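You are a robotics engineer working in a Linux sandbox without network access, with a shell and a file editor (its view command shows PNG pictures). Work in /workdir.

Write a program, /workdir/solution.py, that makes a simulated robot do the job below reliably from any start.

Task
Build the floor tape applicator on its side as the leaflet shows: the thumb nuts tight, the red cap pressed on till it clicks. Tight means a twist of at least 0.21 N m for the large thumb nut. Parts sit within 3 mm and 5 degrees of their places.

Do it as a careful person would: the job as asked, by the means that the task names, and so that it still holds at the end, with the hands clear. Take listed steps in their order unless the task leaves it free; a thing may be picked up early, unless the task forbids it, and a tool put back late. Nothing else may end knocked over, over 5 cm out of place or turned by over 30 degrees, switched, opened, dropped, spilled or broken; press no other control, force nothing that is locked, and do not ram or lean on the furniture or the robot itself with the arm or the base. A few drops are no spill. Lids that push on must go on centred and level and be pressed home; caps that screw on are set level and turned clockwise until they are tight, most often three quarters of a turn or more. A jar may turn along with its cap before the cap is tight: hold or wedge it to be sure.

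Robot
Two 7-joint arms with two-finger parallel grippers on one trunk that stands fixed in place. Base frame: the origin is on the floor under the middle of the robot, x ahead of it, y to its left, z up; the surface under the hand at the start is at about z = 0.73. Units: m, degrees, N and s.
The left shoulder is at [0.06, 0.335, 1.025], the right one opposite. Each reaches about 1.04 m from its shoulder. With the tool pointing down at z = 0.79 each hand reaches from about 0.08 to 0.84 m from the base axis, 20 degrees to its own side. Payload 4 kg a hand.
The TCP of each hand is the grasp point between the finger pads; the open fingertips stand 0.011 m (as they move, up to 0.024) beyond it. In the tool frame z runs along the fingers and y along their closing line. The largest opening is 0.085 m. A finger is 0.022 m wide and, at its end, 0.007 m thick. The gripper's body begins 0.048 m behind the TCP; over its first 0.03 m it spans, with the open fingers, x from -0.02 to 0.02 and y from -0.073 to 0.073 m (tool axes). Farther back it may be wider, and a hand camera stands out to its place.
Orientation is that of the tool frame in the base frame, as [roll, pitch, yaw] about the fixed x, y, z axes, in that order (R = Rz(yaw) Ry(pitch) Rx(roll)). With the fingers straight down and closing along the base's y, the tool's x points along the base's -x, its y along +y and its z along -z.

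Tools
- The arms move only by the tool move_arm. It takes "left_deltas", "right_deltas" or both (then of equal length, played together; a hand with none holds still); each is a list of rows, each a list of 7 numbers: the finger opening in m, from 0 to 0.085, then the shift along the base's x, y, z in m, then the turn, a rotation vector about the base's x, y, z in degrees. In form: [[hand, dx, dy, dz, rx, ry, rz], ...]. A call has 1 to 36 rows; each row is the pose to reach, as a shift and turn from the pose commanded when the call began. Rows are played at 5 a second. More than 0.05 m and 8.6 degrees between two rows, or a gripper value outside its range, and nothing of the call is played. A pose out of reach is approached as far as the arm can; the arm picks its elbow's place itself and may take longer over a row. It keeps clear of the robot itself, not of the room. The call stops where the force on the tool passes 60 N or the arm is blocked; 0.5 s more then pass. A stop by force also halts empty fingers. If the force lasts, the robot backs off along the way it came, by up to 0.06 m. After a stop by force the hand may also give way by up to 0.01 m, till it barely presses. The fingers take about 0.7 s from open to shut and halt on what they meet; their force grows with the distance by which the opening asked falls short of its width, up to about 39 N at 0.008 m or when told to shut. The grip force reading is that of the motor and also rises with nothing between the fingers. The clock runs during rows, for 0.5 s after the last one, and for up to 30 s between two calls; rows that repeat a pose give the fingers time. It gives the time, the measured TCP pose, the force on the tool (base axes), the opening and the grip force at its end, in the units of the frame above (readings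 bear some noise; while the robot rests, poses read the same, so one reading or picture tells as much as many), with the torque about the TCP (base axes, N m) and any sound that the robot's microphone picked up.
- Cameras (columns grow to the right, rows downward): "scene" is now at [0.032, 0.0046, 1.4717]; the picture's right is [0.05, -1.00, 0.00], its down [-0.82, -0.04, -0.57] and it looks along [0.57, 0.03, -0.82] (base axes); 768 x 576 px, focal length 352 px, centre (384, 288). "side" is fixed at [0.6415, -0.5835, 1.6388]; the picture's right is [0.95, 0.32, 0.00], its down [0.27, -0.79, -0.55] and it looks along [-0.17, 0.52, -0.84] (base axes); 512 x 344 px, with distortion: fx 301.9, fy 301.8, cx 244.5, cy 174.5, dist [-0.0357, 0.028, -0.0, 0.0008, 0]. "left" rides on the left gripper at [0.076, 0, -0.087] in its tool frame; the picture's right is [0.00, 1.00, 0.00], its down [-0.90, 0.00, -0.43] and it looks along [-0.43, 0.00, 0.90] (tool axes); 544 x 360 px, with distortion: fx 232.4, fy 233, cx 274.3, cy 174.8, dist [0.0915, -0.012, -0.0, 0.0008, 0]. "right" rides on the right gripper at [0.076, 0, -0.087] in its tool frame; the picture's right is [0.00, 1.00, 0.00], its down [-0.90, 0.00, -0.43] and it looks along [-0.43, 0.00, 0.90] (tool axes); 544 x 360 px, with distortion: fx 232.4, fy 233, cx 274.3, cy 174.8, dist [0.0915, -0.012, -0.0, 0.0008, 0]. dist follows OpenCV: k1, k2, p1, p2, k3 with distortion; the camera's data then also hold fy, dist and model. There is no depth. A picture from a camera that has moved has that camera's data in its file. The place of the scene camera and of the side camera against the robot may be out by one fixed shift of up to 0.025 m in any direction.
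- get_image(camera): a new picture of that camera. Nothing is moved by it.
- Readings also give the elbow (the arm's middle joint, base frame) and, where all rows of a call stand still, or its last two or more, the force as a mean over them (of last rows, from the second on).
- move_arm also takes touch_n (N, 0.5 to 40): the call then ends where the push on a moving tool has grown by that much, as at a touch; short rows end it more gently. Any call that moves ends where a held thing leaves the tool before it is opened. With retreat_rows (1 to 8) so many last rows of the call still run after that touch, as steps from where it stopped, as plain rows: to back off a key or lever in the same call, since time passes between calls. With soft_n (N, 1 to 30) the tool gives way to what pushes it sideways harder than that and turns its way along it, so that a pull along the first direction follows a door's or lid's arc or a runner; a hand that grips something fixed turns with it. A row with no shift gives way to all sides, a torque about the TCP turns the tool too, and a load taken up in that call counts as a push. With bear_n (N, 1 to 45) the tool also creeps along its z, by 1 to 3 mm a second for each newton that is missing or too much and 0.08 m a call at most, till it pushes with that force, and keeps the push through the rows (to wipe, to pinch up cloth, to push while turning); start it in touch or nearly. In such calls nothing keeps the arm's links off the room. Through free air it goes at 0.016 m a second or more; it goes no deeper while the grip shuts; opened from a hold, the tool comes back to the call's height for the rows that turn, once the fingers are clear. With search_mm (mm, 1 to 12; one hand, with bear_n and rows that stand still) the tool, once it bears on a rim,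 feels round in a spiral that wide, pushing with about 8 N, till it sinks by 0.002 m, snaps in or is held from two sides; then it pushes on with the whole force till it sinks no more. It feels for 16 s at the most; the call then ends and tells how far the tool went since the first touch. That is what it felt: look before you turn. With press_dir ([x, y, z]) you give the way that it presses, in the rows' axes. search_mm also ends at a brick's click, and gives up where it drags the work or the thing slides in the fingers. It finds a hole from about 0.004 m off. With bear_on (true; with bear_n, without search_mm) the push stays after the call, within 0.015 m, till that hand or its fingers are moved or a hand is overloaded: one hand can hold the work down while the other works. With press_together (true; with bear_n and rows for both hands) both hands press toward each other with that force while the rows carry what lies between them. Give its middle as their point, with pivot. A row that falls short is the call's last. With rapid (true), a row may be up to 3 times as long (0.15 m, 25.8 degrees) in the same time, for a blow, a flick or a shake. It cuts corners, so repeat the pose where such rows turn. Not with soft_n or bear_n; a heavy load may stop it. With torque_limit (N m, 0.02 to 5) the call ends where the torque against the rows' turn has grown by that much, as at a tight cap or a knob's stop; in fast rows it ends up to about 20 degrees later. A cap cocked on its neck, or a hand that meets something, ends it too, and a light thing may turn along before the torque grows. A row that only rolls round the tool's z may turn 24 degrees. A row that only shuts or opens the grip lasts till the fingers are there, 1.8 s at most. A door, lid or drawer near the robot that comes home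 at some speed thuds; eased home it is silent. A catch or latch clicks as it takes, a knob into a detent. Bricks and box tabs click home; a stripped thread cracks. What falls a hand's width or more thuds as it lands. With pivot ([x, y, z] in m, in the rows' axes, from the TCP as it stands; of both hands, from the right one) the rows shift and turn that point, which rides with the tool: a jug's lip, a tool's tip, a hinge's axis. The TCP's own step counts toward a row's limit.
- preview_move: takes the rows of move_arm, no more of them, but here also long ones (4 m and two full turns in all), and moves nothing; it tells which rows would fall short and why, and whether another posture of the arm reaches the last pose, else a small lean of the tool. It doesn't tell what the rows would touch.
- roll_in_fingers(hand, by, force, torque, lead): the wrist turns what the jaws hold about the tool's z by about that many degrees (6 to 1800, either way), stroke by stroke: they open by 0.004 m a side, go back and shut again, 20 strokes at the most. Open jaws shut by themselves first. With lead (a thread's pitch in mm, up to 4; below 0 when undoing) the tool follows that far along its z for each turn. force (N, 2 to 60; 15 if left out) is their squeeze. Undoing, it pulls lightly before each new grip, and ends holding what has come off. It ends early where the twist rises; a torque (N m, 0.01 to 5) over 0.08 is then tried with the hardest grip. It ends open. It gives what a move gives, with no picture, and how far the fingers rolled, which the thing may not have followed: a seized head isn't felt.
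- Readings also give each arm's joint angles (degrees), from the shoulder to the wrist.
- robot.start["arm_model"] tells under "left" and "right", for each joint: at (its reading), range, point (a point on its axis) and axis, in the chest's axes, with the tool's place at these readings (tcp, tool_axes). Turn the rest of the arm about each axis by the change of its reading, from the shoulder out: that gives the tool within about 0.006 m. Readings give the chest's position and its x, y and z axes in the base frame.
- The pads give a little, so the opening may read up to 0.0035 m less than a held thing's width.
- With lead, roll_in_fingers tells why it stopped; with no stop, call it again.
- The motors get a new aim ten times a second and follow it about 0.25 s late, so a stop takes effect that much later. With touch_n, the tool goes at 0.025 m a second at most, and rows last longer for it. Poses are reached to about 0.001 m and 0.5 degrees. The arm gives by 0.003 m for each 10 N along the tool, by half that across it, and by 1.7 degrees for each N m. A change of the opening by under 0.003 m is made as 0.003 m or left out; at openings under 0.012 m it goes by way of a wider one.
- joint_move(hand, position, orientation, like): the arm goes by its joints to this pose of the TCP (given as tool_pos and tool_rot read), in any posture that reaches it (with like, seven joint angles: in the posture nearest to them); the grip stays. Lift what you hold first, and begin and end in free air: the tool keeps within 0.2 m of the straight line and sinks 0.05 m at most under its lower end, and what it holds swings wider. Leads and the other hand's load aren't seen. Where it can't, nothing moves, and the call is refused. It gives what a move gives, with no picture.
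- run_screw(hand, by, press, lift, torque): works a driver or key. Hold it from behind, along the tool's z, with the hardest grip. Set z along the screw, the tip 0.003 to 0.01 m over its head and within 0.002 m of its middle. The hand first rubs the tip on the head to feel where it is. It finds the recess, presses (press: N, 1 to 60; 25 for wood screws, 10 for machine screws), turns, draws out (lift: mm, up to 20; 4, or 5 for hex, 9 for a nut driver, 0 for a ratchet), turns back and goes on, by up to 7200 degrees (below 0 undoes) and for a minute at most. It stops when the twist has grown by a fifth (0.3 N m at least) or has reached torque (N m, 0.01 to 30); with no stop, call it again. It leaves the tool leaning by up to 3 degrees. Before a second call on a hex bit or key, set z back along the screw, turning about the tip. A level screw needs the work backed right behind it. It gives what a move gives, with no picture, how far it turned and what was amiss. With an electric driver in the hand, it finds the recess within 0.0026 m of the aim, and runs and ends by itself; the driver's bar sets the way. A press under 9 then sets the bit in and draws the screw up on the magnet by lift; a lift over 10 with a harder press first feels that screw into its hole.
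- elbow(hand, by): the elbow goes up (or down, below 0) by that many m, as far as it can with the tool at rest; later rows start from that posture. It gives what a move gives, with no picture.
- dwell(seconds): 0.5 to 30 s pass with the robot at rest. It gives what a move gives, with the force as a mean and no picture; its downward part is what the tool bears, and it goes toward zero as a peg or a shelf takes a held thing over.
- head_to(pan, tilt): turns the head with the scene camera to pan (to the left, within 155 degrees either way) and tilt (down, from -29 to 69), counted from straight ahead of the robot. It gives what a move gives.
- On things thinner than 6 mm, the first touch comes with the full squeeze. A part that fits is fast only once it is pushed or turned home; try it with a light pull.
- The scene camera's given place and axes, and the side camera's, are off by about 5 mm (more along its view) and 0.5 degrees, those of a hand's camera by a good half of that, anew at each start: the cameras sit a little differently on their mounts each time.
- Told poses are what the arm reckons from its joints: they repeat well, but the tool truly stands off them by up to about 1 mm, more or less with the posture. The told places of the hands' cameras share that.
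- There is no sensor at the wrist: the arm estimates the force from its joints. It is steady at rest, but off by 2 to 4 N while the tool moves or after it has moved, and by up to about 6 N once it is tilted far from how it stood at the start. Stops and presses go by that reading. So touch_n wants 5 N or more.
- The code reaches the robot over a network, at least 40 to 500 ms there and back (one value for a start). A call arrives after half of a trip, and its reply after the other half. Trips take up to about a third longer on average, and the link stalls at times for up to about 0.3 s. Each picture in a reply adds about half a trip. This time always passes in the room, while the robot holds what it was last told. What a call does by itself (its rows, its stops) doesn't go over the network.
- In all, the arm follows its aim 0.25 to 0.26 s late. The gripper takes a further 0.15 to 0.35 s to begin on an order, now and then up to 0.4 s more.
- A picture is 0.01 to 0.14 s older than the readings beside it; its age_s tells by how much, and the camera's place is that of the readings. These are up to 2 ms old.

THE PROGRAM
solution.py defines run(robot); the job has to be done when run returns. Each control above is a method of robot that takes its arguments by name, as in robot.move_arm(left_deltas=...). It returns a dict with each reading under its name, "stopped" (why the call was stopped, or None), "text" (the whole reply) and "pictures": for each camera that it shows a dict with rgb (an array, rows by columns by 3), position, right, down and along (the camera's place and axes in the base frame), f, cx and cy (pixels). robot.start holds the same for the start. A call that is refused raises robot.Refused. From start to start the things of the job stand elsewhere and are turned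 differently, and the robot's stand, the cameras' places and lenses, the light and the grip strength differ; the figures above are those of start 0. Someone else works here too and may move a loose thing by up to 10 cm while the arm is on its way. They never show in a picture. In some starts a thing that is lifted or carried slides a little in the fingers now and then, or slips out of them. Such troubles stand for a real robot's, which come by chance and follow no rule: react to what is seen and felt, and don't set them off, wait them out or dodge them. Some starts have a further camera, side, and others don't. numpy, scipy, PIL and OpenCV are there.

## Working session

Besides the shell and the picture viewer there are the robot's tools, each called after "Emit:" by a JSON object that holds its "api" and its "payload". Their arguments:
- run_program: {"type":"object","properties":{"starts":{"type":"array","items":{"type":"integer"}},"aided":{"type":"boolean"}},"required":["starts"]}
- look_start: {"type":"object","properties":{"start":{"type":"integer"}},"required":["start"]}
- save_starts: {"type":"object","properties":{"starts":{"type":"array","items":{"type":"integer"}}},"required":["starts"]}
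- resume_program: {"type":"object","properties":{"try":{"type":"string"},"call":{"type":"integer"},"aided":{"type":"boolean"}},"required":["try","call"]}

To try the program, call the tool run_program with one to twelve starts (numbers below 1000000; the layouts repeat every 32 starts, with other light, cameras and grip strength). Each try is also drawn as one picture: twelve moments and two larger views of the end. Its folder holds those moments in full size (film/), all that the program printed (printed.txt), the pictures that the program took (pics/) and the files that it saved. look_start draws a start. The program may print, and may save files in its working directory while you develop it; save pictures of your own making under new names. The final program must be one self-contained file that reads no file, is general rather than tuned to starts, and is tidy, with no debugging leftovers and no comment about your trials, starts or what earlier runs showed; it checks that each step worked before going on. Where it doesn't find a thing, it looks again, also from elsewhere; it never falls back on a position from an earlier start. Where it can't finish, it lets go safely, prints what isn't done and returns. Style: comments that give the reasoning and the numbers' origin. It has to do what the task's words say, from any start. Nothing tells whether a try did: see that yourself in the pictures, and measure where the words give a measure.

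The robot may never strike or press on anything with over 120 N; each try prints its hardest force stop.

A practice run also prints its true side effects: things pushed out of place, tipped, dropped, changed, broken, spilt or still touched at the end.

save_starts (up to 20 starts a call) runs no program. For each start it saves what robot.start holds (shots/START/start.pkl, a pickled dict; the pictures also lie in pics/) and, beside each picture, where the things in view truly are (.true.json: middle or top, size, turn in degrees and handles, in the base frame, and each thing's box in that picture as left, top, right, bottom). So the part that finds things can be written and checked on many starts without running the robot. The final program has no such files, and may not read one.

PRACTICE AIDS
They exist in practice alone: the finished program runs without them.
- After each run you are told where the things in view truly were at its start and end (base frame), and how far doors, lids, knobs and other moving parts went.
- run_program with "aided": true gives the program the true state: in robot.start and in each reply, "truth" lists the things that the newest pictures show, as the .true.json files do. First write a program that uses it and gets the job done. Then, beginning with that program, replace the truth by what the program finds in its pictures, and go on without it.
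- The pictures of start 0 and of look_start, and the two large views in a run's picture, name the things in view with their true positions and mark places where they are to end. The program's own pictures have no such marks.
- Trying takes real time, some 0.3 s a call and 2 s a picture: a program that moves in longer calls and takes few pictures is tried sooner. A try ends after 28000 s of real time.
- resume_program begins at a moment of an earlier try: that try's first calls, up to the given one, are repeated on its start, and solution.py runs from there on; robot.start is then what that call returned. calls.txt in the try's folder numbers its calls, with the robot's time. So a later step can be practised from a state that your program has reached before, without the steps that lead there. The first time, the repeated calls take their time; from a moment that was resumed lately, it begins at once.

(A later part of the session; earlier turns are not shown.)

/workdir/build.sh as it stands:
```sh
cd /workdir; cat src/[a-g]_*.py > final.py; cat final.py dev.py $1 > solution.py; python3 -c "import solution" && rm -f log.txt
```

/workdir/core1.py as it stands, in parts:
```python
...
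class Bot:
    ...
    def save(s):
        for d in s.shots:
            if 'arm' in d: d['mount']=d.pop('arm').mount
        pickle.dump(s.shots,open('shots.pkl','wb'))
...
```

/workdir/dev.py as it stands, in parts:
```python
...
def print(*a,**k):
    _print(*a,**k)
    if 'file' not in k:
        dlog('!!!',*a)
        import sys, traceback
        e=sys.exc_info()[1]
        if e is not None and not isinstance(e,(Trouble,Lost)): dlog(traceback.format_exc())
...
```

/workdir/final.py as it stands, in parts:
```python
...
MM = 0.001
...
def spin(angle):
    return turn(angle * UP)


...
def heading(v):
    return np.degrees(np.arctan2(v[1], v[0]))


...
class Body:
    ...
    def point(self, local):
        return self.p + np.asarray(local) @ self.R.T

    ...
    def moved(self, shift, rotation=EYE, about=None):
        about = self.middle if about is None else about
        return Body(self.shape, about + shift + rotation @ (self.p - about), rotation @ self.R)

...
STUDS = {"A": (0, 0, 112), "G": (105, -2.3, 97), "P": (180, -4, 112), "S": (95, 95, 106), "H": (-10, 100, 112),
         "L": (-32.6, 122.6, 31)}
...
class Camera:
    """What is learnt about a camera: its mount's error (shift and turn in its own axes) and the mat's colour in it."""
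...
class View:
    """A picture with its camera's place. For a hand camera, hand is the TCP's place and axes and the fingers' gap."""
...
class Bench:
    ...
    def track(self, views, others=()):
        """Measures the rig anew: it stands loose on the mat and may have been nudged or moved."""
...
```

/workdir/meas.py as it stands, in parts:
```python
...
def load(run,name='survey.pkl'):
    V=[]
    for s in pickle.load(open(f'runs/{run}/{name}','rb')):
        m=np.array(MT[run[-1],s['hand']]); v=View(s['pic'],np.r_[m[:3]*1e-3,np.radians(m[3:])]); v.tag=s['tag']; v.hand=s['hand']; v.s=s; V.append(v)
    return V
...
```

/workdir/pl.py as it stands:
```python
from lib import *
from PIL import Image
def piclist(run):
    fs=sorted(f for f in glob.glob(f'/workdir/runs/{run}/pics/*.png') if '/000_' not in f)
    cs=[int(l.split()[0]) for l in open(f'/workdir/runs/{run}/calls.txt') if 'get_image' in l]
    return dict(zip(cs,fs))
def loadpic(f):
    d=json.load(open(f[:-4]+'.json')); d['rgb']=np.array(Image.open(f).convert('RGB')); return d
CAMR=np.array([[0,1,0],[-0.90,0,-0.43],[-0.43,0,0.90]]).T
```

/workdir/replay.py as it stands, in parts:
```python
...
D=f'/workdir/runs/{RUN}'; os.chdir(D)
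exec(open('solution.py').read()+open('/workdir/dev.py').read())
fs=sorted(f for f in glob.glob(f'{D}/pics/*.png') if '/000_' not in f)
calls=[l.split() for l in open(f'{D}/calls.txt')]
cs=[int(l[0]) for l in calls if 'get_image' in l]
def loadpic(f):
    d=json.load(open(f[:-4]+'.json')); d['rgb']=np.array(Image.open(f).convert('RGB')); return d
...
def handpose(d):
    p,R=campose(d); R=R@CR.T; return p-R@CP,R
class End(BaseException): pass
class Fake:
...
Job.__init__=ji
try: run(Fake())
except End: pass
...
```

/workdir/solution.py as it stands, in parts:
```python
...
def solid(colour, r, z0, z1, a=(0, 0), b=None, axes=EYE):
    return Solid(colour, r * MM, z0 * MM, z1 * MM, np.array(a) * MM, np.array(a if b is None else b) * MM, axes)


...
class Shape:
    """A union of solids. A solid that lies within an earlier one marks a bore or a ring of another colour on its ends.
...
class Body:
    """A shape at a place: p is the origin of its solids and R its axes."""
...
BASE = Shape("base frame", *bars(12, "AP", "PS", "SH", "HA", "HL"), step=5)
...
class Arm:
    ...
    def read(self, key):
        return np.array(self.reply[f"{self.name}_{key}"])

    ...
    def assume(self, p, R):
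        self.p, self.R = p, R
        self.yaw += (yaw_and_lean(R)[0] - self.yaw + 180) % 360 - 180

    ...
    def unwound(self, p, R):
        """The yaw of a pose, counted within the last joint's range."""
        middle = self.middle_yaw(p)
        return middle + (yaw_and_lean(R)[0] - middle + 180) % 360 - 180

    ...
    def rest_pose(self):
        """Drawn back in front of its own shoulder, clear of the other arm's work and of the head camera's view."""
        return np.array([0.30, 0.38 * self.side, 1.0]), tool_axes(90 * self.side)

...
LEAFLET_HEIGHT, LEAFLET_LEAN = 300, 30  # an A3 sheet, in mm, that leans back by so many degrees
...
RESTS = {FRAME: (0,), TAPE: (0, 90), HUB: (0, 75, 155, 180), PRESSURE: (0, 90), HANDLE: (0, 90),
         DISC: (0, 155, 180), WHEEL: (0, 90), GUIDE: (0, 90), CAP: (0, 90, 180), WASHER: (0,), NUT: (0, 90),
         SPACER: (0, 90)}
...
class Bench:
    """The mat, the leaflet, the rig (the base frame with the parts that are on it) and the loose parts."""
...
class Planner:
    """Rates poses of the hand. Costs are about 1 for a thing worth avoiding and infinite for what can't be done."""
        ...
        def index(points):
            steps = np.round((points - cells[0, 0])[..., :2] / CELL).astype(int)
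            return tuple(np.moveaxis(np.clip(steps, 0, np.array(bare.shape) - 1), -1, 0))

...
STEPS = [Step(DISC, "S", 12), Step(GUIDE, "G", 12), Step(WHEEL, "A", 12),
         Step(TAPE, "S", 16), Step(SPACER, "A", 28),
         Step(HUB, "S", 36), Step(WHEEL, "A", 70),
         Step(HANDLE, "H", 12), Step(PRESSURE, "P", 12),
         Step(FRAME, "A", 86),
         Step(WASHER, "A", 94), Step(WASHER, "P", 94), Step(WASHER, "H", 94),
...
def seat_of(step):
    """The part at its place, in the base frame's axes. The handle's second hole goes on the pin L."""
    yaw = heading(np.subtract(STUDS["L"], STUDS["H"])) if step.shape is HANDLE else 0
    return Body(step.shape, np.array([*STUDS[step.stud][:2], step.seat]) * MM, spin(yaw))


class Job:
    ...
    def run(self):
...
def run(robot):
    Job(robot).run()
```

```bash
cd /workdir; sed -n 8,19p src/e_bench.py; sed -n 48,272p src/e_bench.py; sed -n 5,215p src/f_plan.py
```

```text
LEAFLET_HEIGHT, LEAFLET_LEAN = 300, 30  # an A3 sheet, in mm, that leans back by so many degrees
WALL_ROOM = 0.15  # the hand's camera sweeps 0.1 m round the fingers
SUPPORTS = {WASHER: 0.008, FRAME: 0.008, HANDLE: 0.0}  # how far the supports that these are laid out on raise them
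# The tilts at which a part can come to rest: upright, on its side, upside down. Large and plain ones come first, so
# that they are accounted for when the small ones are looked for.
RESTS = {FRAME: (0,), TAPE: (0, 90), HUB: (0, 75, 155, 180), PRESSURE: (0, 90), HANDLE: (0, 90),
         DISC: (0, 155, 180), WHEEL: (0, 90), GUIDE: (0, 90), CAP: (0, 90, 180), WASHER: (0,), NUT: (0, 90),
         SPACER: (0, 90)}
LEDGES = (0.012, 0.03, 0.05, 0.07, 0.094)  # heights at which a fallen part may lie on the rig
FOUND = 0.75  # parts score 0.85 to 1.9, stray shadows and edges about 0.6
ALIKE_BOTH_WAYS_UP = (TAPE, PRESSURE, HANDLE, WHEEL, GUIDE, NUT, WASHER, SPACER)

class Bench:
    """The mat, the leaflet, the rig (the base frame with the parts that are on it) and the loose parts."""

    def __init__(self, base):
        self.base, self.mounted, self.loose = base, [], []
        self.mat_z = base.p[2]
        self.mat = self.table = self.bare = self.home = None
        self.leaflet, self.doubted = [], []

    def studs(self):
        return [Body(shape, self.base.p, self.base.R) for shape in STUD_SHAPES.values()]

    def rig(self):
        return [self.base, *self.studs(), *map(self.base.carry, self.mounted)]

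    def bodies(self, but=None):
        return self.rig() + self.leaflet + [body for body in self.loose if body is not but]

    def learn_mat_colour(self, views):
        """The mat's colour in a camera: the median over the ground round the base frame, most of which is bare."""
        ground = cells_round(at_height(self.base.middle, self.mat_z), (0.1, 0.2))[::3, ::3]
        views[0].camera.mat = np.median(np.vstack([
            sample(view.tint, view.project(ground))[sample(view.unexplained(self.rig()), view.project(ground)) > 0]
            for view in views]), 0)

    def whole_table(self):
        return cells_round(at_height(self.base.middle, self.mat_z), (0.36, 0.66))

    def map_table(self, views):
        """Finds the outlines of the mat and the table, the bare places on the mat, and the leaflet."""
        cells = self.whole_table()
        bare = overhead(views, "mat", cells) > 0.5
        self.mat = rectangle_round(largest_patch(bare, cells))
        self.bare, self.home = (cells, bare), self.base.middle
        cells = cells - MAT_THICKNESS * UP
        off_mat = beyond(self.mat, cells)
        self.table = rectangle_round(largest_patch((overhead(views, "wood", cells) > 0.4) | (off_mat < 0.01), cells))
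        # The leaflet is the large white patch behind the rig. Seen from the front, that patch begins at its foot: the
        # side of its outline that shows the most length toward the robot.
        white = (overhead(views, "white", cells) > 0.5) & (off_mat > -0.06) & (cells[..., 0] > self.base.middle[0])
        patch = largest_patch(ndimage.binary_closing(white, iterations=2), cells)
        if len(patch) * CELL ** 2 > 0.008:
            corners = cv2.approxPolyDP(cv2.convexHull(np.float32(patch[:, :2])), 0.004, True)[:, 0]
            sides = np.roll(corners, -1, 0) - corners
            i = sides[:, 1].argmin()
            half = length(sides[i]) / 2 / MM + 8
            sheet = Shape("leaflet", solid("white", 1, 0, LEAFLET_HEIGHT, (0, -half), (0, half)), step=10)
            self.leaflet = [Body(sheet, at_height(corners[i] + sides[i] / 2, cells[0, 0, 2]),
                                 spin(heading(sides[i]) + 90) @ turn([0, LEAFLET_LEAN, 0]))]

    def add_bare_places(self):
        """Counts the mat under the loose parts as bare, unless they are laid out on pegs or supports, which stay."""
        cells, bare = self.bare
        for body in self.loose:
            if body.shape not in (FRAME, HANDLE, GUIDE, PRESSURE, WASHER):
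                under = length((cells - body.middle)[..., :2]) < body.shape.reach + 0.01
                bare |= under & (beyond(self.mat, cells) < 0)

    def floor(self, points, margin=0.0):
        return self.mat_z - MAT_THICKNESS * (beyond(self.mat, points) > margin)

    def off_wall(self, points):
        """How far points are from the wall, which runs along the table's left edge."""
        centre, axes, half = self.table
        return centre[1] + abs(axes[1, :2]) @ half - points[..., 1]

    def within_work(self, points):
        """Whether a part can be at these points: on the table, neither behind the leaflet nor at its very foot, and
        not among the other people's things along the wall."""
        clear = (beyond(self.table, points) < -0.005) & (self.off_wall(points) > WALL_ROOM)
        for sheet in self.leaflet:
            q = (points - sheet.p) @ sheet.R
            clear &= (q[..., 0] < -0.008) | (abs(q[..., 1]) > sheet.shape.solids[0].b[1] + 0.02)
        return clear

    def settled(self, body, supported=False):
        """The body as it comes to rest at its place: level, or tipped over the mat's edge where that lowers it most."""
        lift = SUPPORTS[body.shape] if supported else 0.0

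        def rested(body):
            points = body.point(body.shape.rims[:, :3])
            return body.moved((lift + (self.floor(points) - points[:, 2]).max()) * UP)

        tilt = angle_between(body.axis, UP)
        rests = np.abs(RESTS[body.shape] + (180,) * (body.shape in ALIKE_BOTH_WAYS_UP))
        rest = rests[abs(rests - tilt).argmin()]
        body = body.moved(0, turn(unit(np.cross(UP, body.axis)) * (rest - tilt)))
        if body.shape is CAP and rest == 180:
            lift += CAP_HEIGHT * MM - CAP.height
        if body.shape is HANDLE:
            # Without its support it tips till the end of its grip is on the floor: by 11 degrees on level ground.
            across, slope = unit(np.cross(UP, body.R[:, 0])), angle_between(body.R[:, 0], UP) - 90
            sags = [0] if supported else range(-6, 18)
            body = min((rested(body.moved(0, turn(across * (sag - slope)))) for sag in sags), key=lambda b: b.middle[2])
        if not 0 < beyond(self.mat, body.middle) < body.shape.reach:
            return rested(body)
        edge = np.cross(UP, unit(beyond(self.mat, body.middle + MM * EYE) - beyond(self.mat, body.middle)))
        return min((rested(body.moved(0, turn(edge * angle))) for angle in range(0, 42, 2)), key=lambda b: b.middle[2])

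    def sunk(self, body, shift=0):
        """The share of a body's skin that lies within other things or under the floor, and so can't be there."""
        skin = body.shape.skin
        points = body.point(skin[:, :3] - MM * skin[:, 3:6]) + shift
        within = points[:, 2] < self.floor(points)
        for other in self.bodies(but=body):
            if length(other.middle - body.middle - shift) < other.shape.reach + body.shape.reach:
                local = other.local(points)
                within |= inside(other.shape.solids, local) & ~inside(TAPE.solids[1:] * (other.shape is TAPE), local)
        return within.mean()

    @staticmethod
    def best_views(views, body, others, count=4):
        """The views that show most of the body, from near and through the middle of the lens, with their masks."""
        def worth(view):
            shown = sample(view.free, view.project(body.point(body.shape.rims[:, :3])), cv2.INTER_NEAREST).mean()
            return (shown > 0.4) * shown ** 2 / length(view.p - body.middle)

        views = [view for view in sorted(views, key=worth, reverse=True)[:count] if worth(view) > 0]
        return views, [view.unexplained(others, body) for view in views]

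    def in_sight(self, body, views, others):
        """The largest share of a body that any view shows clear of the others."""
        points = body.point(body.shape.skin[:, :3])
        return max([0.0] + [sample(mask, view.project(points), cv2.INTER_NEAREST).mean()
                            for view, mask in zip(*self.best_views(views, body, others))])

    def measure(self, body, views, others):
        """Fits a loose part to the views. Returns it with a score from 0 to 2, for its colours and its edges."""
        views, masks = self.best_views(views, body, others)
        if not views:
            return body, 0.0
        # Shadows beside a dark part can look more like it than a slightly missed guess, so several guesses are tried.
        steps = np.arange(-1, 1.01, 1 / round(2.4 + 60 * body.shape.reach)) * (0.006 + 0.15 * body.shape.reach)
        shifts = grid(steps, steps, [0.0]).reshape(-1, 3)
        scores = (likeness(views, masks, body, shifts) - length(shifts)).reshape(len(steps), -1)
        peaks = np.flatnonzero((scores == ndimage.maximum_filter(scores, 3)) & (scores > scores.max() - 0.12))
        guesses = list(shifts[peaks[np.argsort(-scores.flat[peaks])[:2]]])
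        guesses += [np.zeros(3)] * int(length(np.array(guesses)).min() > 0.002)
        others = [other for other in others if length(other.middle - body.middle) < 0.12 + other.shape.reach]
        twist = 5 * (body.shape in (HANDLE, FRAME))
        # One picture can't tell whether a small part lies on the mat, on the table or on a support.
        leap = 0.011 if len(views) > 1 or twist else 0.004
        fits = []
        for guess in map(body.moved, guesses):
            if body.shape is CAP:
                guess = cap_as_seen(fit(views, guess, (5, 5, 0, 0, 0, 0), others=others)[0], views, others)
            # Height and tilt are what pictures from above tell least well, so a plain rest on the floor is preferred.
            free, edges = fit(views, guess, (5, 5, 4, 8, 8, twist), others=others, axes=guess.R)
            fits.append((free, edges - 0.15))
            for supported in {False, body.shape in SUPPORTS}:
                rest = self.settled(free if twist else guess, supported)
                if abs(rest.middle[2] - guess.middle[2]) < leap and self.sunk(rest) < 0.04:
                    yaw = 8 * (twist or abs(rest.axis[2]) < 0.95)
                    fits.append(fit(views, rest, (5, 5, 0, 0, 0, yaw), others=others))
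        return max(((body, edges + likeness(views, masks, body)[0]) for body, edges in fits), key=lambda f: f[1])

    def guesses(self, shape, views, cells, others, lift):
        """The part in each of its rests, so far above the floor, where the colours within the cells suggest it."""
        for tilt in RESTS[shape]:
            colour = "white" if shape is WHEEL and tilt == 0 else shape.solids[0].colour
            model = Body(shape, np.zeros(3), turn([tilt, 0, 0]))
            model = model.moved((self.mat_z + lift - model.surface()[:, 2].min()) * UP)
            height = model.point(shape.skin[:, :3])[model.lit(colour), 2].mean() - self.mat_z
            top = cells + UP * (self.floor(cells) + height - cells[..., 2])[..., None]
            yaws = range(0, 360, 3 if shape is FRAME else 15 if shape is HANDLE or tilt % 180 else 360)
            places = match_plan(overhead(views, colour, top, others, model), cells, model, colour, yaws, 12)
            for guess in [body for body, score in places if score > max(0.12, 0.5 * places[0][1])
                          and self.within_work(at_height(body.middle, self.mat_z))][:4]:
                for flip in (0, 180)[:1 + (shape in (HANDLE, HUB, DISC) and len(yaws) > 1)]:
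                    yield guess.moved(0, spin(flip))

    def tumbled(self, body, views, others):
        """Shifts and turns a guess, in ever smaller steps, to where its colours agree best with the views."""
        ways = [*EYE, *-EYE] if body.shape in (HANDLE, FRAME) else None
        for angle in np.array([24, 24, 24, 16, 16, 8, 8, 4]) / (1 + 2 * (body.shape is FRAME)):
            shown, masks = self.best_views(views, body, others)
            shifts = grid(*[[0, -1, 1]] * 3).reshape(-1, 3) * (MM + body.shape.reach * angle / 120)
            trials = [body] + [body.moved(0, turn(angle * way)) for way in ways or (*body.R.T[:2], *-body.R.T[:2])]
            scores = np.array([likeness(shown, masks, trial, shifts) for trial in trials]).ravel()
            trials = [trial.moved(shift) for trial in trials for shift in shifts]
            body = trials[max([0, *np.argsort(-scores)[:10]], key=lambda i: scores[i] - self.sunk(trials[i]))]
        return body

    def find(self, shape, views, cells, others, fallen=False):
        """The best match for a part within the cells, other than the known bodies, and its score.

        One that has fallen may also lie at any tilt, on the rig or against it.
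        """
        def rough(body):
            return likeness(*self.best_views(views, body, others), body)[0] - self.sunk(body)

        def doubt(body):
            # Shadows and the table's edges match a lying shape, or a sliver of one, all too easily. A fit may be up
            # to 5 mm too low without being wrong, and nothing floats 15 mm over what is known to lie under it.
            return (0.1 * (abs(body.axis[2]) < 0.7) + 0.8 * ramp(self.in_sight(body, views, others), 0.5, 0.1)
                    + 2 * self.sunk(body, 0.005 * UP) + 0.5 * (self.sunk(body, -0.015 * UP) == 0))

        guesses = [self.settled(guess, shape in SUPPORTS)
                   for guess in self.guesses(shape, views, cells, others, SUPPORTS.get(shape, 0))]
        if fallen:
            round_rig = cells_round(self.base.middle, 0.16 + shape.reach)
            aloft = [guess for lift in LEDGES for guess in self.guesses(shape, views, round_rig, others, lift)]
            guesses += [self.tumbled(guess, views, others) for guess in sorted(guesses + aloft, key=rough)[-6:]]
        fits = [self.measure(guess, views, others) for guess in guesses]
        return max([(None, 0.0)] + [(body, score - doubt(body)) for body, score in fits], key=lambda f: f[1])

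    def refresh(self, views, near, reach):
        """Measures the loose parts within reach of a point anew. One that isn't where it was is looked for within the
        10 cm that it may have been moved, and forgotten if it isn't there either."""
        gone = []
        for body in [body for body in self.loose if length(body.middle - near) < reach + body.shape.reach]:
            others = self.bodies(but=body)
            if self.in_sight(body, views, others) > 0.5:
                self.loose.remove(body)
                again, score = self.measure(body, views, others)
                (self.loose if score > FOUND else gone).append(again if score > FOUND else body)
        for body in sorted(gone, key=lambda body: list(RESTS).index(body.shape)):
            self.add_found(body.shape, views, cells_round(body.middle, 0.12 + body.shape.reach))

    def add_found(self, shape, views, cells, fallen=False):
        body, score = self.find(shape, views, cells, self.bodies() + self.doubted, fallen)
        if score > FOUND:
            self.loose.append(body)
        return score > FOUND

# ----------------------------------------------------------------------------------------------------------------------

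# In mm and the part's axes: the point midway between the pads, how far the fingertips reach past it, the width there,
# the heights between which the pads find hold, the height that the fingers must keep above, the hand's yaw, the play
# between each open finger and the part (four times what the pictures may err by), what it costs to choose this grip,
# and by how much all this is rolled about the part's x.
Grip = namedtuple("Grip", "point depth width low high ledge yaw play cost roll", defaults=(-999, 0, 6, 0, 0))
GRIPS = {
    DISC: [Grip((0, 0, 13), 7, 21, 4, 20, 5.5)],
    GUIDE: [Grip((0, 0, 61), 12, 22, 0, 74), Grip((0, 0, 37), 12, 22, 0, 74, cost=2)],
    WHEEL: [Grip((0, 0, 8), 6, 58, 3, 13)],
    TAPE: [Grip((0, 46, 42), 6, 19.7, 0, 50)],  # by its wall, as the roll is wider than the hand opens
    SPACER: [Grip((0, 0, 31), 10, 18, 0, 42), Grip((0, 0, 38), 6, 18, 0, 42, cost=2)],
    HUB: [Grip((0, 0, 42), 6, 22.6, 34, 49, 35.5)],
    PRESSURE: [Grip((0, 0, 52), 11, 50, 11, 63)],
    # Best as near its weight as the flats allow, and with its grip out of the camera's way.
    HANDLE: [Grip((x, 0, 61), 12, 28, 0, 74, yaw=yaw, cost=cost + yaw / 120)
             for x, cost in ((25, 0), (5, 2)) for yaw in (0, 180)],
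    # Between the rollers and between the sticks that it lies on; failing that, on the other two bars.
    FRAME: [Grip((u, v, 4), 8, 28.4, 0, 8, yaw=yaw + back, cost=cost) for back in (0, 180) for u, v, yaw, cost in
            ((62, -1.4, -1.3, 0), (50, 97.1, -2.7, 0), (-5, 50, 95.7, 3), (137.5, 45.5, -49.4, 3))],
    WASHER: [Grip((0, 0, 1), 4, 21.5, 0, 2)],
    NUT: [Grip((0, 0, 8), 6, 29, 2, 14)],
    CAP: [Grip((0, 0, 8), 6, 20, 0, 13.7)]}
# Grips only for a toppled part: the handle from end to end of its block or by its grip, the hub round its drum.
RIGHTING_GRIPS = {HANDLE: [Grip((16, 0, 68.5), 7, 60, 54, 74, yaw=yaw, cost=1) for yaw in (90, 270)]
                  + [Grip((x, 0, 37), 10, 31, 27, 47, yaw=yaw, cost=x / 80, roll=roll)
                     for x in (68, 95) for yaw in (0, 180) for roll in (-90, 0, 90)],
                  HUB: [Grip((0, 0, 14), 8, 74, 0, 30, cost=1)]}
# Where room is short: by how much less the fingertips reach, the play that is left, and the cost.
MAKESHIFTS = ((0, 6, 0), (3, 6, 1.5), (0, 3, 1.5), (4, 3, 2.5), (8, 3, 3.5))
# The hand's pitch against the part. A right angle moves a part as it lies, and more turns one over that is on its head.
PITCHES = (0, -12, 12, -24, 24, -36, -48, -60, 36, -90, 90, 125, -140)
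OVER_ALL = 0.135  # above the mat: clear of the longest stud with a nut on its end
# From how far above its place a part may be let go. A flat one has to slide down a stud that is longer than the
# fingers, while the cap and the nuts are to be set on the studs' ends.
SHORT_DROP, SLIDES = 0.012, {DISC: 0.042, WHEEL: 0.042, CAP: 0.003, NUT: 0.004}
# part: as the bench knows it; body: the same, turned to suit the hand; held: the part in tool axes.
Plan = namedtuple("Plan", "cost arm grip pitch part body held goal")
Push = namedtuple("Push", "cost arm start end R drags")


def hand_for(body, held):
    """The hand's pose that brings the held part to where the body is."""
    R = body.R @ held.R.T
    return body.p - R @ held.p, R


def in_hand(body, p, R):
    return Body(body.shape, (body.p - p) @ R, R.T @ body.R)


def from_hand(held, p, R):
    return Body(held.shape, p + R @ held.p, R @ held.R)


def grip_axes(grip, pitch):
    return turn([grip.roll, 0, 0]) @ tool_axes(grip.yaw, pitch)


def grip_line(grip):
    """Points in the part's axes, midway between the places where the pads can find hold."""
    heights = np.linspace(grip.low, grip.high, 40) - grip.point[2]
    return (grip.point + heights[:, None] * turn([grip.roll, 0, 0])[:, 2]) * MM


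def hand_corners(p, R, opening):
    corners = np.vstack([grid(*box.T).reshape(-1, 3) for box in gripper_boxes(opening)])
    return p + np.vstack([corners, corners * [1, -1, 1]]) @ R.T


def lowest_corner(R, opening):
    """From the TCP to the point midway between the pads' lowest corners, or between their ends if these are level."""
    return R @ [-0.011 * np.sign(round(R[2, 0], 1)), 0, fingertip(opening)]


def lookalikes(body, flips=True):
    """The body in all turns that make no difference to it, beginning with its y level."""
    ways = [EYE, turn([180, 0, 0])][:1 + (flips and body.shape in ALIKE_BOTH_WAYS_UP)]
    level, yaws = heading(np.cross(UP, body.axis) @ body.R) - 90, range(0, 360, 15)
    if body.shape in (HANDLE, FRAME):
        level, yaws = 0, [0]
    bodies = [body.moved(0, body.R @ spin(level) @ way @ spin(yaw) @ body.R.T) for way in ways for yaw in yaws]
    return [body for body in bodies if len(ways) == 1 or body.axis[2] > -0.5]


def points_near(bodies, p, reach=0.3):
    points = np.vstack([np.zeros((0, 3))] + [body.surface() for body in bodies])
    return points[length((points - p)[:, :2]) < reach]


def along_pads(R):
    """The way up that keeps a part between the pads, as long as it takes to rise by 1."""
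    way = UP - R[2, 1] * R[:, 1]
    return way / way[2]


class Planner:
    """Rates poses of the hand. Costs are about 1 for a thing worth avoiding and infinite for what can't be done."""

    def __init__(self, bench):
        self.bench = bench
        self.last_resort = False  # whether the joints may go to their stops and the fingers may brush what is near

    def floor_gap(self, p, R, width):
        corners = hand_corners(p, R, width)
        return (corners[:, 2] - self.bench.floor(corners, 0.003)).min()

    def ease(self, arm, p, R):
        """The cost of a pose to the arm. The hand keeps off the wall, the trunk and the other hand's resting place."""
        strain, wrist = arm.strain(p, R), p - HAND * R[:, 2]
        other = arm.rest_pose()[0] * [1, -1, 1]
        if (strain > (1.55 if self.last_resort else 1) or length(wrist[:2]) < 0.17
                or self.bench.off_wall(np.array([p, wrist])).min() < WALL_ROOM - 0.02
                or min(length((p - other)[:2]), length((wrist - other)[:2])) < 0.25):
            return np.inf
        # A pose within 80 mm and 22 degrees of one that the arm fell short of is better left alone.
        missed = sum(length((p - q)[:2]) < 0.08 and (R * axes).sum() > 2.85 for q, axes in arm.missed)
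        return 2 * strain ** 2 + 0.5 * strain + 3 * missed

    def room(self, points, p, R, opening):
        """The cost of what stands near the hand on its way down. The pictures may err by 1.5 mm."""
        points = points[length(nearest_on(points, p, p - HAND * R[:, 2]) - points) < 0.13]
        gap = 1.0
        for height in (0, 0.015, 0.035, 0.06, 0.085):
            points = points[points[:, 2] > p[2] + height - 0.045]
            gap = min(gap, clearance(points, p + height * along_pads(R), R, opening))
            if gap < (-0.001 if self.last_resort else 0.0015):
                return np.inf
        return 2 * ramp(gap, 0.014, 0.0015) ** 2 + 8 * ramp(gap, 0.0015, -0.001)

    @staticmethod
    def tried(p, R, refused):
        """The cost of a pose for being like those that have failed."""
        return sum(1.5 * ramp(abs(R[:, 1] @ axes[:, 1]), 0.7, 0.95) for q, axes in refused if length(q - p) < 0.03)

    def lies_flat(self, part):
        """Whether this is a washer on the floor or on the rig, where the fingertips can't reach past it."""
        return part.shape is WASHER and abs(part.axis[2]) > 0.97 and (
            part.middle[2] - self.bench.floor(part.middle) < 0.005 or self.bench.sunk(part, -0.004 * UP) > 0.2)

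    def hold(self, part, grip, pitch, flat=False):
        """The part in tool axes for this grip, with the hand raised off the floor, and the cost of a shallow hold."""
        width, R = grip.width * MM, part.R @ grip_axes(grip, pitch)
        p = part.point(np.array(grip.point) * MM) - (fingertip(width) - grip.depth * MM) * R[:, 2]
        if flat:
            # The pads' ends are too blunt for a flat washer. Their corners take it, with the hand pitched by half a
            # right angle and the corners under its middle.
            p = part.middle - MM * UP - lowest_corner(R, width)
            return in_hand(part, p, R), 10 * abs(abs(R[2, 0]) - 0.72) if 0.55 < abs(R[2, 0]) < 0.88 else np.inf

        def under_ledge():
            return max(0, grip.ledge * MM - part.local(hand_corners(p, R, width))[:, 2].min())

        p = p + under_ledge() * part.axis
        p = p + max(0, 0.0015 - self.floor_gap(p, R, width)) * along_pads(R)
        line = (part.point(grip_line(grip)) - p) @ R
        height = grip.high - grip.low
        touching = height * ((abs(line[:, 0]) < 0.009) & (abs(line[:, 2] - fingertip(width) + 0.0185) < 0.0185)).mean()
        if touching < min(4, 0.6 * height) or under_ledge() > MM:
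            return in_hand(part, p, R), np.inf
        return in_hand(part, p, R), 2 * ramp(touching, min(height, 11), 0)

    def taking(self, arm, part, grip, pitch, points, refused, limit):
        """The cheapest way to take the part at this pitch: (cost, the part as turned for it, the part in tool axes)."""
        best, flat = (limit, None, None), self.lies_flat(part)
        points = points[points[:, 2] > part.middle[2] + 0.002] if flat else points
        for body in lookalikes(part):
            R = body.R @ grip_axes(grip, pitch)
            if R[2, 2] > -0.3 or abs(R[2, 1]) > 0.65:
                continue
            held, cost = self.hold(body, grip, pitch, flat)
            p = hand_for(body, held)[0]
            cost += 3 * abs(R[2, 1]) + 3 * ramp(R[2, 2], -0.65, -0.3) + abs(arm.unwound(p, R) - arm.yaw) / 1000
            cost += self.tried(p, R, refused)
            cost += self.ease(arm, p, R) if cost < best[0] else 0
            if cost < best[0]:
                cost += self.room(points, p, R, (grip.width + 2 * grip.play) * MM)
                if flat:  # the pads reach out far over a flat washer, and must meet nothing as they shut
                    cost += self.room(points, p, R, grip.width * MM)
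                best = min(best, (cost, body, held), key=lambda way: way[0])
        return best

    def release_height(self, goal, held, width):
        """How far above the goal the hand has to let go: the stud must keep off the palm, the fingertips off what lies
        under the part."""
        stack = [body for body in self.bench.rig() if self.under(body, goal)]
        points, (p, R), height = points_near(stack, goal.p, 0.12), hand_for(goal, held), 0.0
        while height < 0.06:
            gap = min(self.floor_gap(p + height * UP, R, width), *(clearance(points, p + height * UP, R, opening)
                                                                   for opening in (width, width + 0.008)))
            if gap > 0.0008:
                break
            height += 0.0015 - gap
        return height

    @staticmethod
    def under(body, goal):
        return body.shape in (BASE, FRAME) or length((body.middle - goal.p)[:2]) < 0.003

    def placing(self, arm, held, width, goals, part=None):
        """The cheapest of the goals for a part that is held so: (cost, goal). Goals come with costs of their own."""
        best = (np.inf, None)
        for own, place in goals:
            points = points_near([body for body in self.bench.bodies(but=part) if not self.under(body, place)], place.p)
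            inward = unit(at_height(self.bench.base.middle - place.p, 0))
            for goal in lookalikes(place, flips=False):
                p, R = hand_for(goal, held)
                if R[2, 2] > -0.3 or abs(R[2, 1]) > 0.3:
                    continue
                # With the camera toward the rig's middle, the picture shows most of it.
```

```bash
cd /workdir; python3 - <<'E'
from pl import *
P=piclist('044_start151')
ims=[]
for c,(x,y) in ((295,(272,218)),(299,(272,218)),(314,(272,212)),(316,(272,218)),(323,(272,200)),(358,(272,215)),(369,(260,180)),(382,(315,210))):
    im=loadpic(P[c])['rgb'][y-36:y+36,x-36:x+36]; im=cv2.resize((255*(im/255)**0.7).astype(np.uint8),None,fx=5,fy=5,interpolation=cv2.INTER_CUBIC); cv2.putText(im,str(c),(5,18),0,0.6,(255,255,0),2); ims.append(im)
Image.fromarray(np.vstack([np.hstack(ims[:4]),np.hstack(ims[4:])])).save('m.png')
E
for i in $(seq 40); do pgrep -f replay.py >/dev/null || break; sleep 2; done; cat r151.txt; sed -n '/=== 10/,$p' runs/044_start151/log.txt | sed -E 's/ F \[.*Ey \S+//' | cut -c1-150
```

```text
spacer on A: the spacer isn't on its stud
Stopped: ('left', '/workdir/runs/044_start151/pics/210_right.png'). Not done: spacer on A, spool hub on S, wheel on A, handle on H, pressure roller on P, side frame on A, washer on A, washer on P, washer on H, red cap on S, thumb nut on A, thumb nut on P, thumb nut on H
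```

View /workdir/m.png

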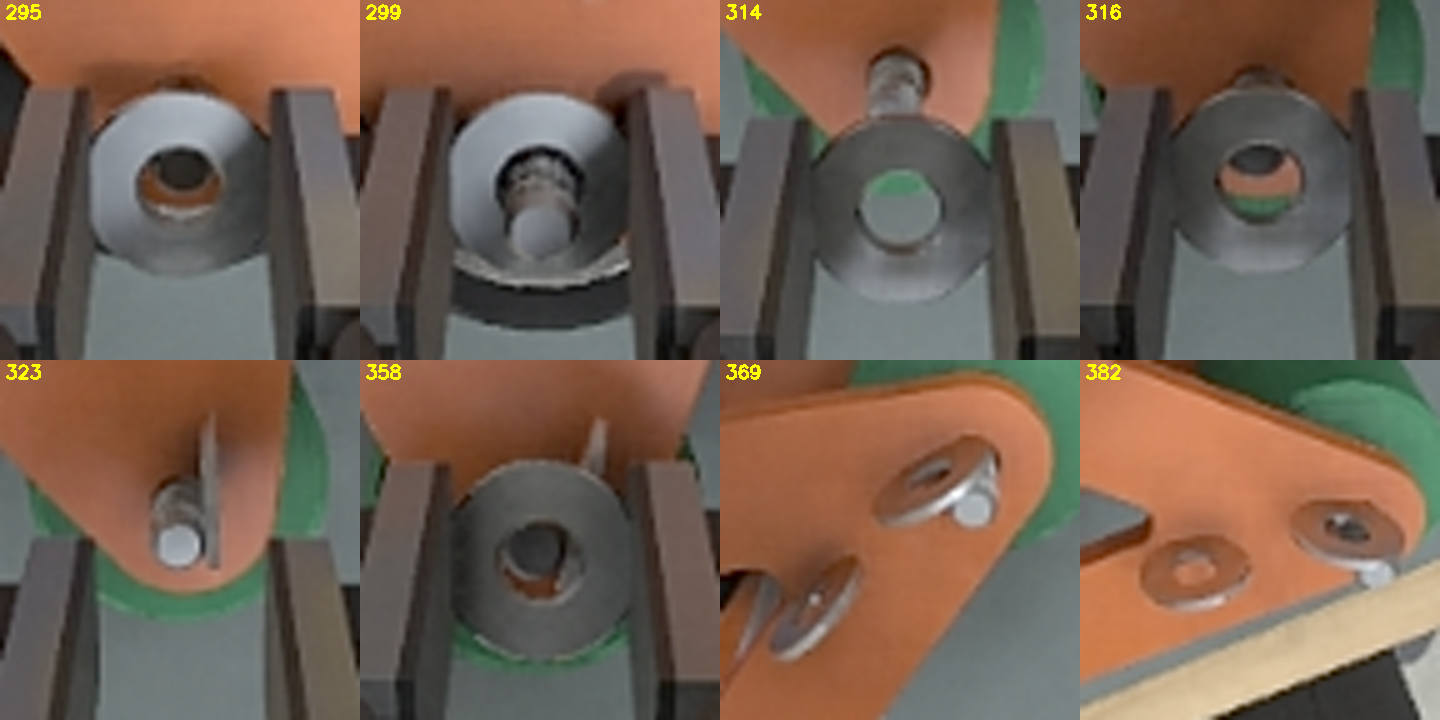

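```bash
cd /workdir; cp runs/044_start151/state.pkl st151.pkl; grep get_image runs/044_start151/calls.txt | awk '$1>270 && $1<300{printf "%s ",$1}'; grep -n "^STUDS" -A4 src/*.py | cut -c1-170; python3 - <<'E'
s=open('replay.py').read()
s=s.replace("exec(open('solution.py').read()","exec(open(os.environ.get('SRC','solution.py')).read()")
s=s.replace("try: run(Fake())","""if os.environ.get('JUMP'):  # statefile step firstpiccall hand
    sf,n,c0,hand=os.environ['JUMP'].split(); n=int(n); S=pickle.load(open(sf,'rb')); st=list(S.values())[0]
    _SH={s.name:s for s in (BASE,*RESTS)}; _un=lambda t:Body(_SH[t[0]],t[1],t[2])
    def _restore(self):
        b=self.bench=Bench(_un(st['base'])); self.planner=Planner(b); b.mat_z=st['mat_z']
        b.mounted=[seat_of(s) for s in STEPS[:n]]; b.loose=[_un(t) for t in st['loose'] if _SH[t[0]] in [s.shape for s in STEPS[n:]]]; b.home=b.base.middle; b.mat,b.table,b.bare=st['geo']
        b.leaflet=[Body(Shape("leaflet", solid('white', 1, 0, LEAFLET_HEIGHT, (0, -h*1e3), (0, h*1e3)), step=10),p,R) for h,p,R in st['leaf']]
        F=self.robot.r; F.k=cs.index(int(c0))
        for a,c in zip(self.arms,st['cams']):
            a.camera.mount,a.camera.mat=c[:2]; a.parked=a.name!=hand
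            F.pose[a.name]=a.rest_pose() if a.parked or hand not in fs[F.k-1] else handpose(loadpic(fs[F.k-1])); a.assume(*F.pose[a.name]); a.yaw=a.unwound(a.p,a.R)
        self.arm=self.arms[hand!='left']
    Job.prepare=_restore; _d2=Job.do; Job.do=lambda s,k,step:_d2(s,k,step) if k>=n else None
try: run(Fake())""")
open('replay.py','w').write(s)
E
C=$(grep get_image runs/044_start151/calls.txt | awk '$1<293{a=b;b=$1}END{print a}'); JUMP="/workdir/st151.pkl 10 $C right" timeout 200 python3 replay.py 044_start151 317; sed -n '/=== 10/,$p' runs/044_start151/log.txt | sed -E 's/ F \[.*Ey \S+//' | cut -c1-150
```

```text
271 273 280 284 286 293 295 299 src/b_shapes.py:152:STUDS = {"A": (0, 0, 112), "G": (105, -2.3, 97), "P": (180, -4, 112), "S": (95, 95, 106), "H": (-10, 100, 112),
src/b_shapes.py-153-         "L": (-32.6, 122.6, 31)}
src/b_shapes.py-154-BORE = 4.5
src/b_shapes.py-155-
src/b_shapes.py-156-
=== 10 washer A call 0 t0
   # choose washer [ 768.6 -154.4  749.3] ax[0.0, 0.0, 1.0] right pitch -12 d4 p6 cost 0.81 direct True  (0.9s)
[1] t280 r move [ 765.  -156.5  901.3] [180 -12  30]   ['']
   pose diff [ 0.3 -1.2 -0.3] [ 0.1  0.1 -0.2]
[284] look right
   # choose washer [ 768.2 -154.5  749.3] ax[0.0, 0.0, 1.0] right pitch -12 d4 p6 cost 0.69 direct True  (0.5s)
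[285] t284 r move [ 764.6 -156.6  788.4] [180 -12  30]   ['']
   pose diff [-0.  -0.5 -1.3] [ 0.1  0.1 -0.2]
[286] look right
[287] t286 r move [ 764.6 -156.6  780.4] [180 -12  30]   ['']
[288] t286 r move [ 764.6 -156.6  769.2] [180 -12  30] {'touch_n': 8}  ['']
[289] t286 r move [ 764.6 -156.6  769.2] [180 -12  30]   ['']
[290] t286 r move [ 764.6 -156.6  781.2] [180 -12  30]   ['']
   # take held [-0.2 -0.  21.3] ax[0.208, -0.0, -0.978] (0.1s)
[291] t286 r move [ 764.6 -156.6  901.3] [180 -12  30]   ['']
[292] t286 r move [534.6  52.3 901.3] [180 -12 -30]   ['']
   pose diff [ 2.9  3.3 -0.8] [-0.2  0.1 -2.2]
[293] look right
   # measure_held slid[] q1.37 [-1.8 -0.2 21.3] ax[0.205, -0.0, -0.979]  (0.1s)
   # track [541.6  53.3 739.9] -91.43 q0.86  (0.2s)
[294] t293 r move [539.3  54.5 879.1] [-180  -12  -31]   ['']
   pose diff [ 0.2 -0.  -0.8] [ 0.2  0.  -0.1]
[295] look right
   # measure_held slid[] q1.36 [-1.2 -0.4 21.3] ax[0.205, -0.001, -0.979]  (0.1s)
   # track [541.7  53.1 739.9] -91.44 q0.92  (0.2s)
[296] t295 r move [538.8  54.4 876. ] [-180  -12  -31]   ['']
[297] t295 r move [538.8  54.4 866. ] [-180  -12  -31] {'touch_n': 7}  ['']
[298] t295 r move [538.8  54.4 861.2] [-180  -12  -31] {'touch_n': 6}  ['']
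   pose diff [-0.1  0.6 -0.7] [ 0.2  0.  -0.1]
[299] look right
   # measure_held slid[] q1.28 [-2.  -0.6 21.3] ax[0.204, -0.001, -0.979]  (0.1s)
[300] t299 r move [538.8  54.4 861.2] [-180  -12  -31]   ['']
[301] t299 r move [538.8  54.4 901.3] [-180  -12  -31]   ['']
   pose diff [-0.4 -0.   0.1] [ 0.2  0.  -0.1]
[302] look right
   # track [541.6  53.  740. ] -91.45 q0.90  (0.2s)
   # on_stud 1.7 (0.0s)
   # look_at_seat (True, array([-0.3, -0.8,  0. ]), '') (0.3s)
=== 11 washer P call 302 t299
   # choose washer [768.1 -99.5 749.3] ax[0.0, 0.0, 1.0] right pitch -12 d4 p6 cost 0.87 direct True  (0.8s)
[303] t302 r move [ 764.  -100.5  901.3] [180 -12  15]   ['']
   pose diff [ 0.3 -0.9 -0.4] [ 0.2  0.1 -0.3]
[304] look right
   # choose washer [768.2 -99.5 749.3] ax[0.0, 0.0, 1.0] right pitch -12 d4 p6 cost 0.78 direct True  (0.4s)
[305] t304 r move [ 764.1 -100.6  901.3] [180 -12  15]   ['']
[306] t304 r move [ 764.1 -100.6  788.4] [180 -12  15]   ['']
   pose diff [-0.5  0.2 -0.8] [ 0.2  0.1 -0.3]
[307] look right
[308] t307 r move [ 763.9 -100.4  780.4] [180 -12  15]   ['']
[309] t307 r move [ 763.9 -100.4  769.2] [180 -12  15] {'touch_n': 8}  ['']
[310] t307 r move [ 763.9 -100.4  769.2] [180 -12  15]   ['']
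[311] t307 r move [ 763.9 -100.4  781.2] [180 -12  15]   ['']
   # take held [-0.2  0.  21.3] ax[0.208, 0.0, -0.978] (0.1s)
[312] t307 r move [ 763.9 -100.4  901.3] [180 -12  15]   ['']
[313] t307 r move [ 530.  -129.7  901.3] [180 -12  44]   ['']
   pose diff [ 0.2 -0.1 -0.2] [-0.   0.1 -0.3]
[314] look right
   # measure_held slid[] q1.26 [-0.5  0.1 21.3] ax[0.209, 0.0, -0.978]  (0.1s)
   # track [541.4  53.7 740. ] -91.53 q0.86  (0.2s)
[315] t314 r move [ 529.8 -128.7  878.9] [180 -12  43]   ['']
   pose diff [ 0.  -0.8 -0.4] [-0.   0.1 -0.2]
[316] look right
   # measure_held slid[] q1.22 [-1.3  0.2 21.2] ax[0.209, -0.0, -0.978]  (0.1s)
   # track [541.4  53.8 740.1] -91.45 q0.86  (0.2s)
[317] t316 r move [ 530.4 -128.1  876.1] [-180  -12   44]   ['']
[318] t316 r move [ 530.4 -128.1  866.1] [-180  -12   44] {'touch_n': 7}  ['']
[319] t316 r move [ 530.4 -128.1  861.1] [-180  -12   44] {'touch_n': 6}  ['']
```

```bash
cd /workdir; python3 - <<'E'
import re,glob
import numpy as np
for f in sorted(glob.glob('runs/03[25]*/log.txt')+glob.glob('runs/043*/log.txt')):
    on=False; out=[]; G=[]; T=[]; tot=0; py=None; wq=[]; wash=False; last=''
    for l in open(f):
        if l.startswith('==='):
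            on='nut' in l; tot=0; wash='washer' in l
            if on: out.append('\n   ')
        if wash and 'measure_held' in l: wq.append(re.search(r' q(\S+)',l)[1])
        if not on: continue
        if 'twist_taken' in l:
            g=np.array(G); r=g-np.minimum.accumulate(g); k=np.argmax(r>=0.5) if r.max()>=0.5 else ''
            out.append(f"[{tot:.0f} n{len(g)-1} {l.split()[3]} rise{r.max():.1f}{'@%d'%k if k!='' else ''}]")
        m=re.match(r'\[\d+\] t\S+ \w move \[(.*?)\] \[(.*?)\] F \[(.*?)\] Tz (\S+) g (\S+) (\S+)',l)
        if m:
            y=int(m[2].split()[2])
            if 'torque_limit' in l: G=[]; tot+=(py-y+5)%360-5; st=True
            elif G and float(m[5])<33 and 0<=(py-y+1)%360<7 and tot: tot+=(py-y+1)%360-1
            G.append(float(m[5])); py=y
    print(f[5:-8],'washer q',' '.join(wq),' '.join(out))
E
cat > t66.py <<'E'
import pickle,sys
exec(open('final.py').read())
import glob,json
from PIL import Image
def piclist(run):
    fs=sorted(f for f in glob.glob(f'/workdir/runs/{run}/pics/*.png') if '/000_' not in f)
    return dict(zip([int(l.split()[0]) for l in open(f'/workdir/runs/{run}/calls.txt') if 'get_image' in l],fs))
src=open('replay.py').read(); exec(src[src.index('def loadpic'):src.index('class End')])
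st=list(pickle.load(open('st151.pkl','rb')).values())[0]; P=piclist('044_start151')
cam=Camera(); cam.mount,cam.mat=st['cams'][1][:2]
def V(c,g=0.085): d=loadpic(P[c]); return View(d,cam,(*handpose(d),g))
views=[V(c) for c in (387,389,391)]
base=Body(BASE,st['base'][1],st['base'][2])
for stud,a in (('H',0),('H',30),('H',42),('P',30),('A',-30),('H',12)):
    b=Bench(base.moved(0,spin(a),base.point(np.array([*STUDS[stud][:2],0])*MM))); b.mat_z=st['mat_z']; b.mounted=[seat_of(s) for s in STEPS[:11]]
    try: print(stud,a,round(b.track(views),2),np.round(b.base.p*1e3,1),round(heading(b.base.R[:,0]),1))
    except Trouble as t: print(stud,a,t)
E
python3 t66.py
```

```text
032_start34 washer q 1.65 1.50 0.75 1.68 1.49 1.65 1.38 1.66 0.88 
    [1470 n9 =0.00 rise0.0] [1984 n9 =0.00 rise0.0] [2179 n6 =0.43 rise0.0] 
    [1933 n9 =0.00 rise0.0] [1968 n9 =0.00 rise0.0] [2159 n4 =0.33 rise0.4] 
    [30 n9 =0.00 rise0.0] [2196 n6 =0.34 rise0.4]
032_start38 washer q  
032_start43 washer q  
032_start46 washer q  
032_start48 washer q 1.21 1.39 0.46 1.81 1.72 1.63 1.34 1.46 1.32 
    [577 n9 =0.00 rise0.0] [1087 n9 =0.00 rise0.0] [1120 n9 =0.00 rise0.0] [1329 n9 =0.00 rise0.0] [2177 n11 =0.36 rise0.0] 
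    [79 n9 =0.00 rise0.0] [712 n12 =0.00 rise0.0] [1112 n9 =0.00 rise0.0] [1579 n9 =0.00 rise0.0] [2165 n4 =0.60 rise0.7@3] 
    [2209 n16 =0.37 rise0.5@15]
032_start52 washer q 1.25 1.45 0.79 1.76 1.64 1.74 1.50 1.47 1.58 
    [359 n16 =0.00 rise0.0] [477 n23 =0.00 rise0.0] [984 n11 =0.00 rise0.0] [1605 n9 =0.00 rise0.0] [2175 n5 =0.44 rise0.0] 
    [355 n9 =0.00 rise0.0] [454 n27 =0.27 rise0.0] [622 n25 =0.00 rise0.0] [720 n27 =0.18 rise0.0] [1191 n27 =0.18 rise0.0] [1804 n9 =0.00 rise0.0] [1868 n15 =0.00 rise0.0] [2172 n4 =0.37 rise0.5@4] 
    [132 n27 =0.00 rise0.0] [560 n9 =0.00 rise0.0] [683 n27 =0.16 rise0.0] [1358 n9 =0.00 rise0.0] [1386 n9 =0.00 rise0.0] [1595 n9 =0.00 rise0.0] [1691 n9 =0.00 rise0.0] [1743 n9 =0.00 rise0.0] [2196 n4 =0.35 rise0.9@3]
035_start21 washer q 1.20 1.39 0.42 1.80 1.78 1.67 1.71 1.76 1.00 
    [2202 n17 =0.35 rise1.2@6] 
    [2196 n14 =0.40 rise1.2@3] 
    [2439 n27 =0.33 rise1.2@4]
035_start22 washer q 1.78 1.75 0.75 1.62 1.45 0.69 1.34 1.58 0.87 
    [339 n9 =0.00 rise0.0] [2165 n9 =0.34 rise0.3] 
    [88 n9 =0.00 rise0.0] [367 n9 =0.00 rise0.0] [603 n14 =0.00 rise0.0] [651 n9 =0.00 rise0.0] [818 n9 =0.00 rise0.0] [2178 n12 =0.33 rise0.3] 
    [32 n9 =0.00 rise0.0] [84 n9 =0.00 rise0.0] [2080 n9 =0.00 rise0.0] [2430 n4 =0.34 rise0.9@2]
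035_start23 washer q 1.26 1.18 0.73 0.90 0.88 0.50 1.49 1.48 1.57 
    [2164 n4 =0.41 rise0.3] 
    [2170 n4 =0.38 rise1.0@3] 
    [313 n9 =0.00 rise0.0] [2252 n27 =0.28 rise1.4@9] [2414 n27 =0.30 rise1.4@2]
035_start24 washer q 1.35 1.01 1.05 1.56 1.64 1.36 1.67 1.60 1.11 
    [2179 n6 =0.36 rise0.7@5] 
    [35 n9 =0.00 rise0.0] [1411 n9 =0.00 rise0.0] [2182 n13 =0.33 rise0.7@13] 
    [2182 n6 =0.33 rise0.0]
035_start25 washer q 1.13 1.32 0.69 1.06 0.98 1.51 1.50 1.63 0.62 
    [1842 n9 =0.00 rise0.0] [2184 n7 =0.34 rise0.7@4] 
    [2220 n23 =0.38 rise0.7@4] 
    [1141 n9 =0.00 rise0.0] [2255 n23 =0.34 rise1.2@4]
035_start26 washer q 1.81 1.67 0.71 1.54 1.40 1.23 1.48 1.62 1.13 
    [39 n9 =0.00 rise0.0] [2173 n9 =0.38 rise0.3] 
    [580 n9 =0.00 rise0.0] [619 n9 =0.00 rise0.0] [2178 n13 =0.38 rise0.8@13] 
    [161 n9 =0.00 rise0.0] [2199 n11 =0.34 rise0.4]
043_start70 washer q  
    [303 n9 =0.00 rise0.0] [1619 n9 =0.00 rise0.0] [2190 n4 =0.38 rise1.2@2] 
    [168 n27 =0.26 rise0.0] [551 n9 =0.00 rise0.0] [1747 n9 =0.00 rise0.0] [2168 n4 =0.36 rise0.9@4] 
    [30 n9 =0.00 rise0.0] [2202 n5 =0.38 rise0.3]
H 0 0.85 [540.9  52.4 739.8] -91.2
H 30 0.82 [540.9  52.4 739.8] -91.2
H 42 0.82 [540.9  52.4 739.8] -91.2
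P 30 0.82 [540.9  52.4 739.8] -91.2
A -30 0.82 [540.9  52.4 739.8] -91.2
H 12 0.82 [540.9  52.4 739.8] -91.2
```

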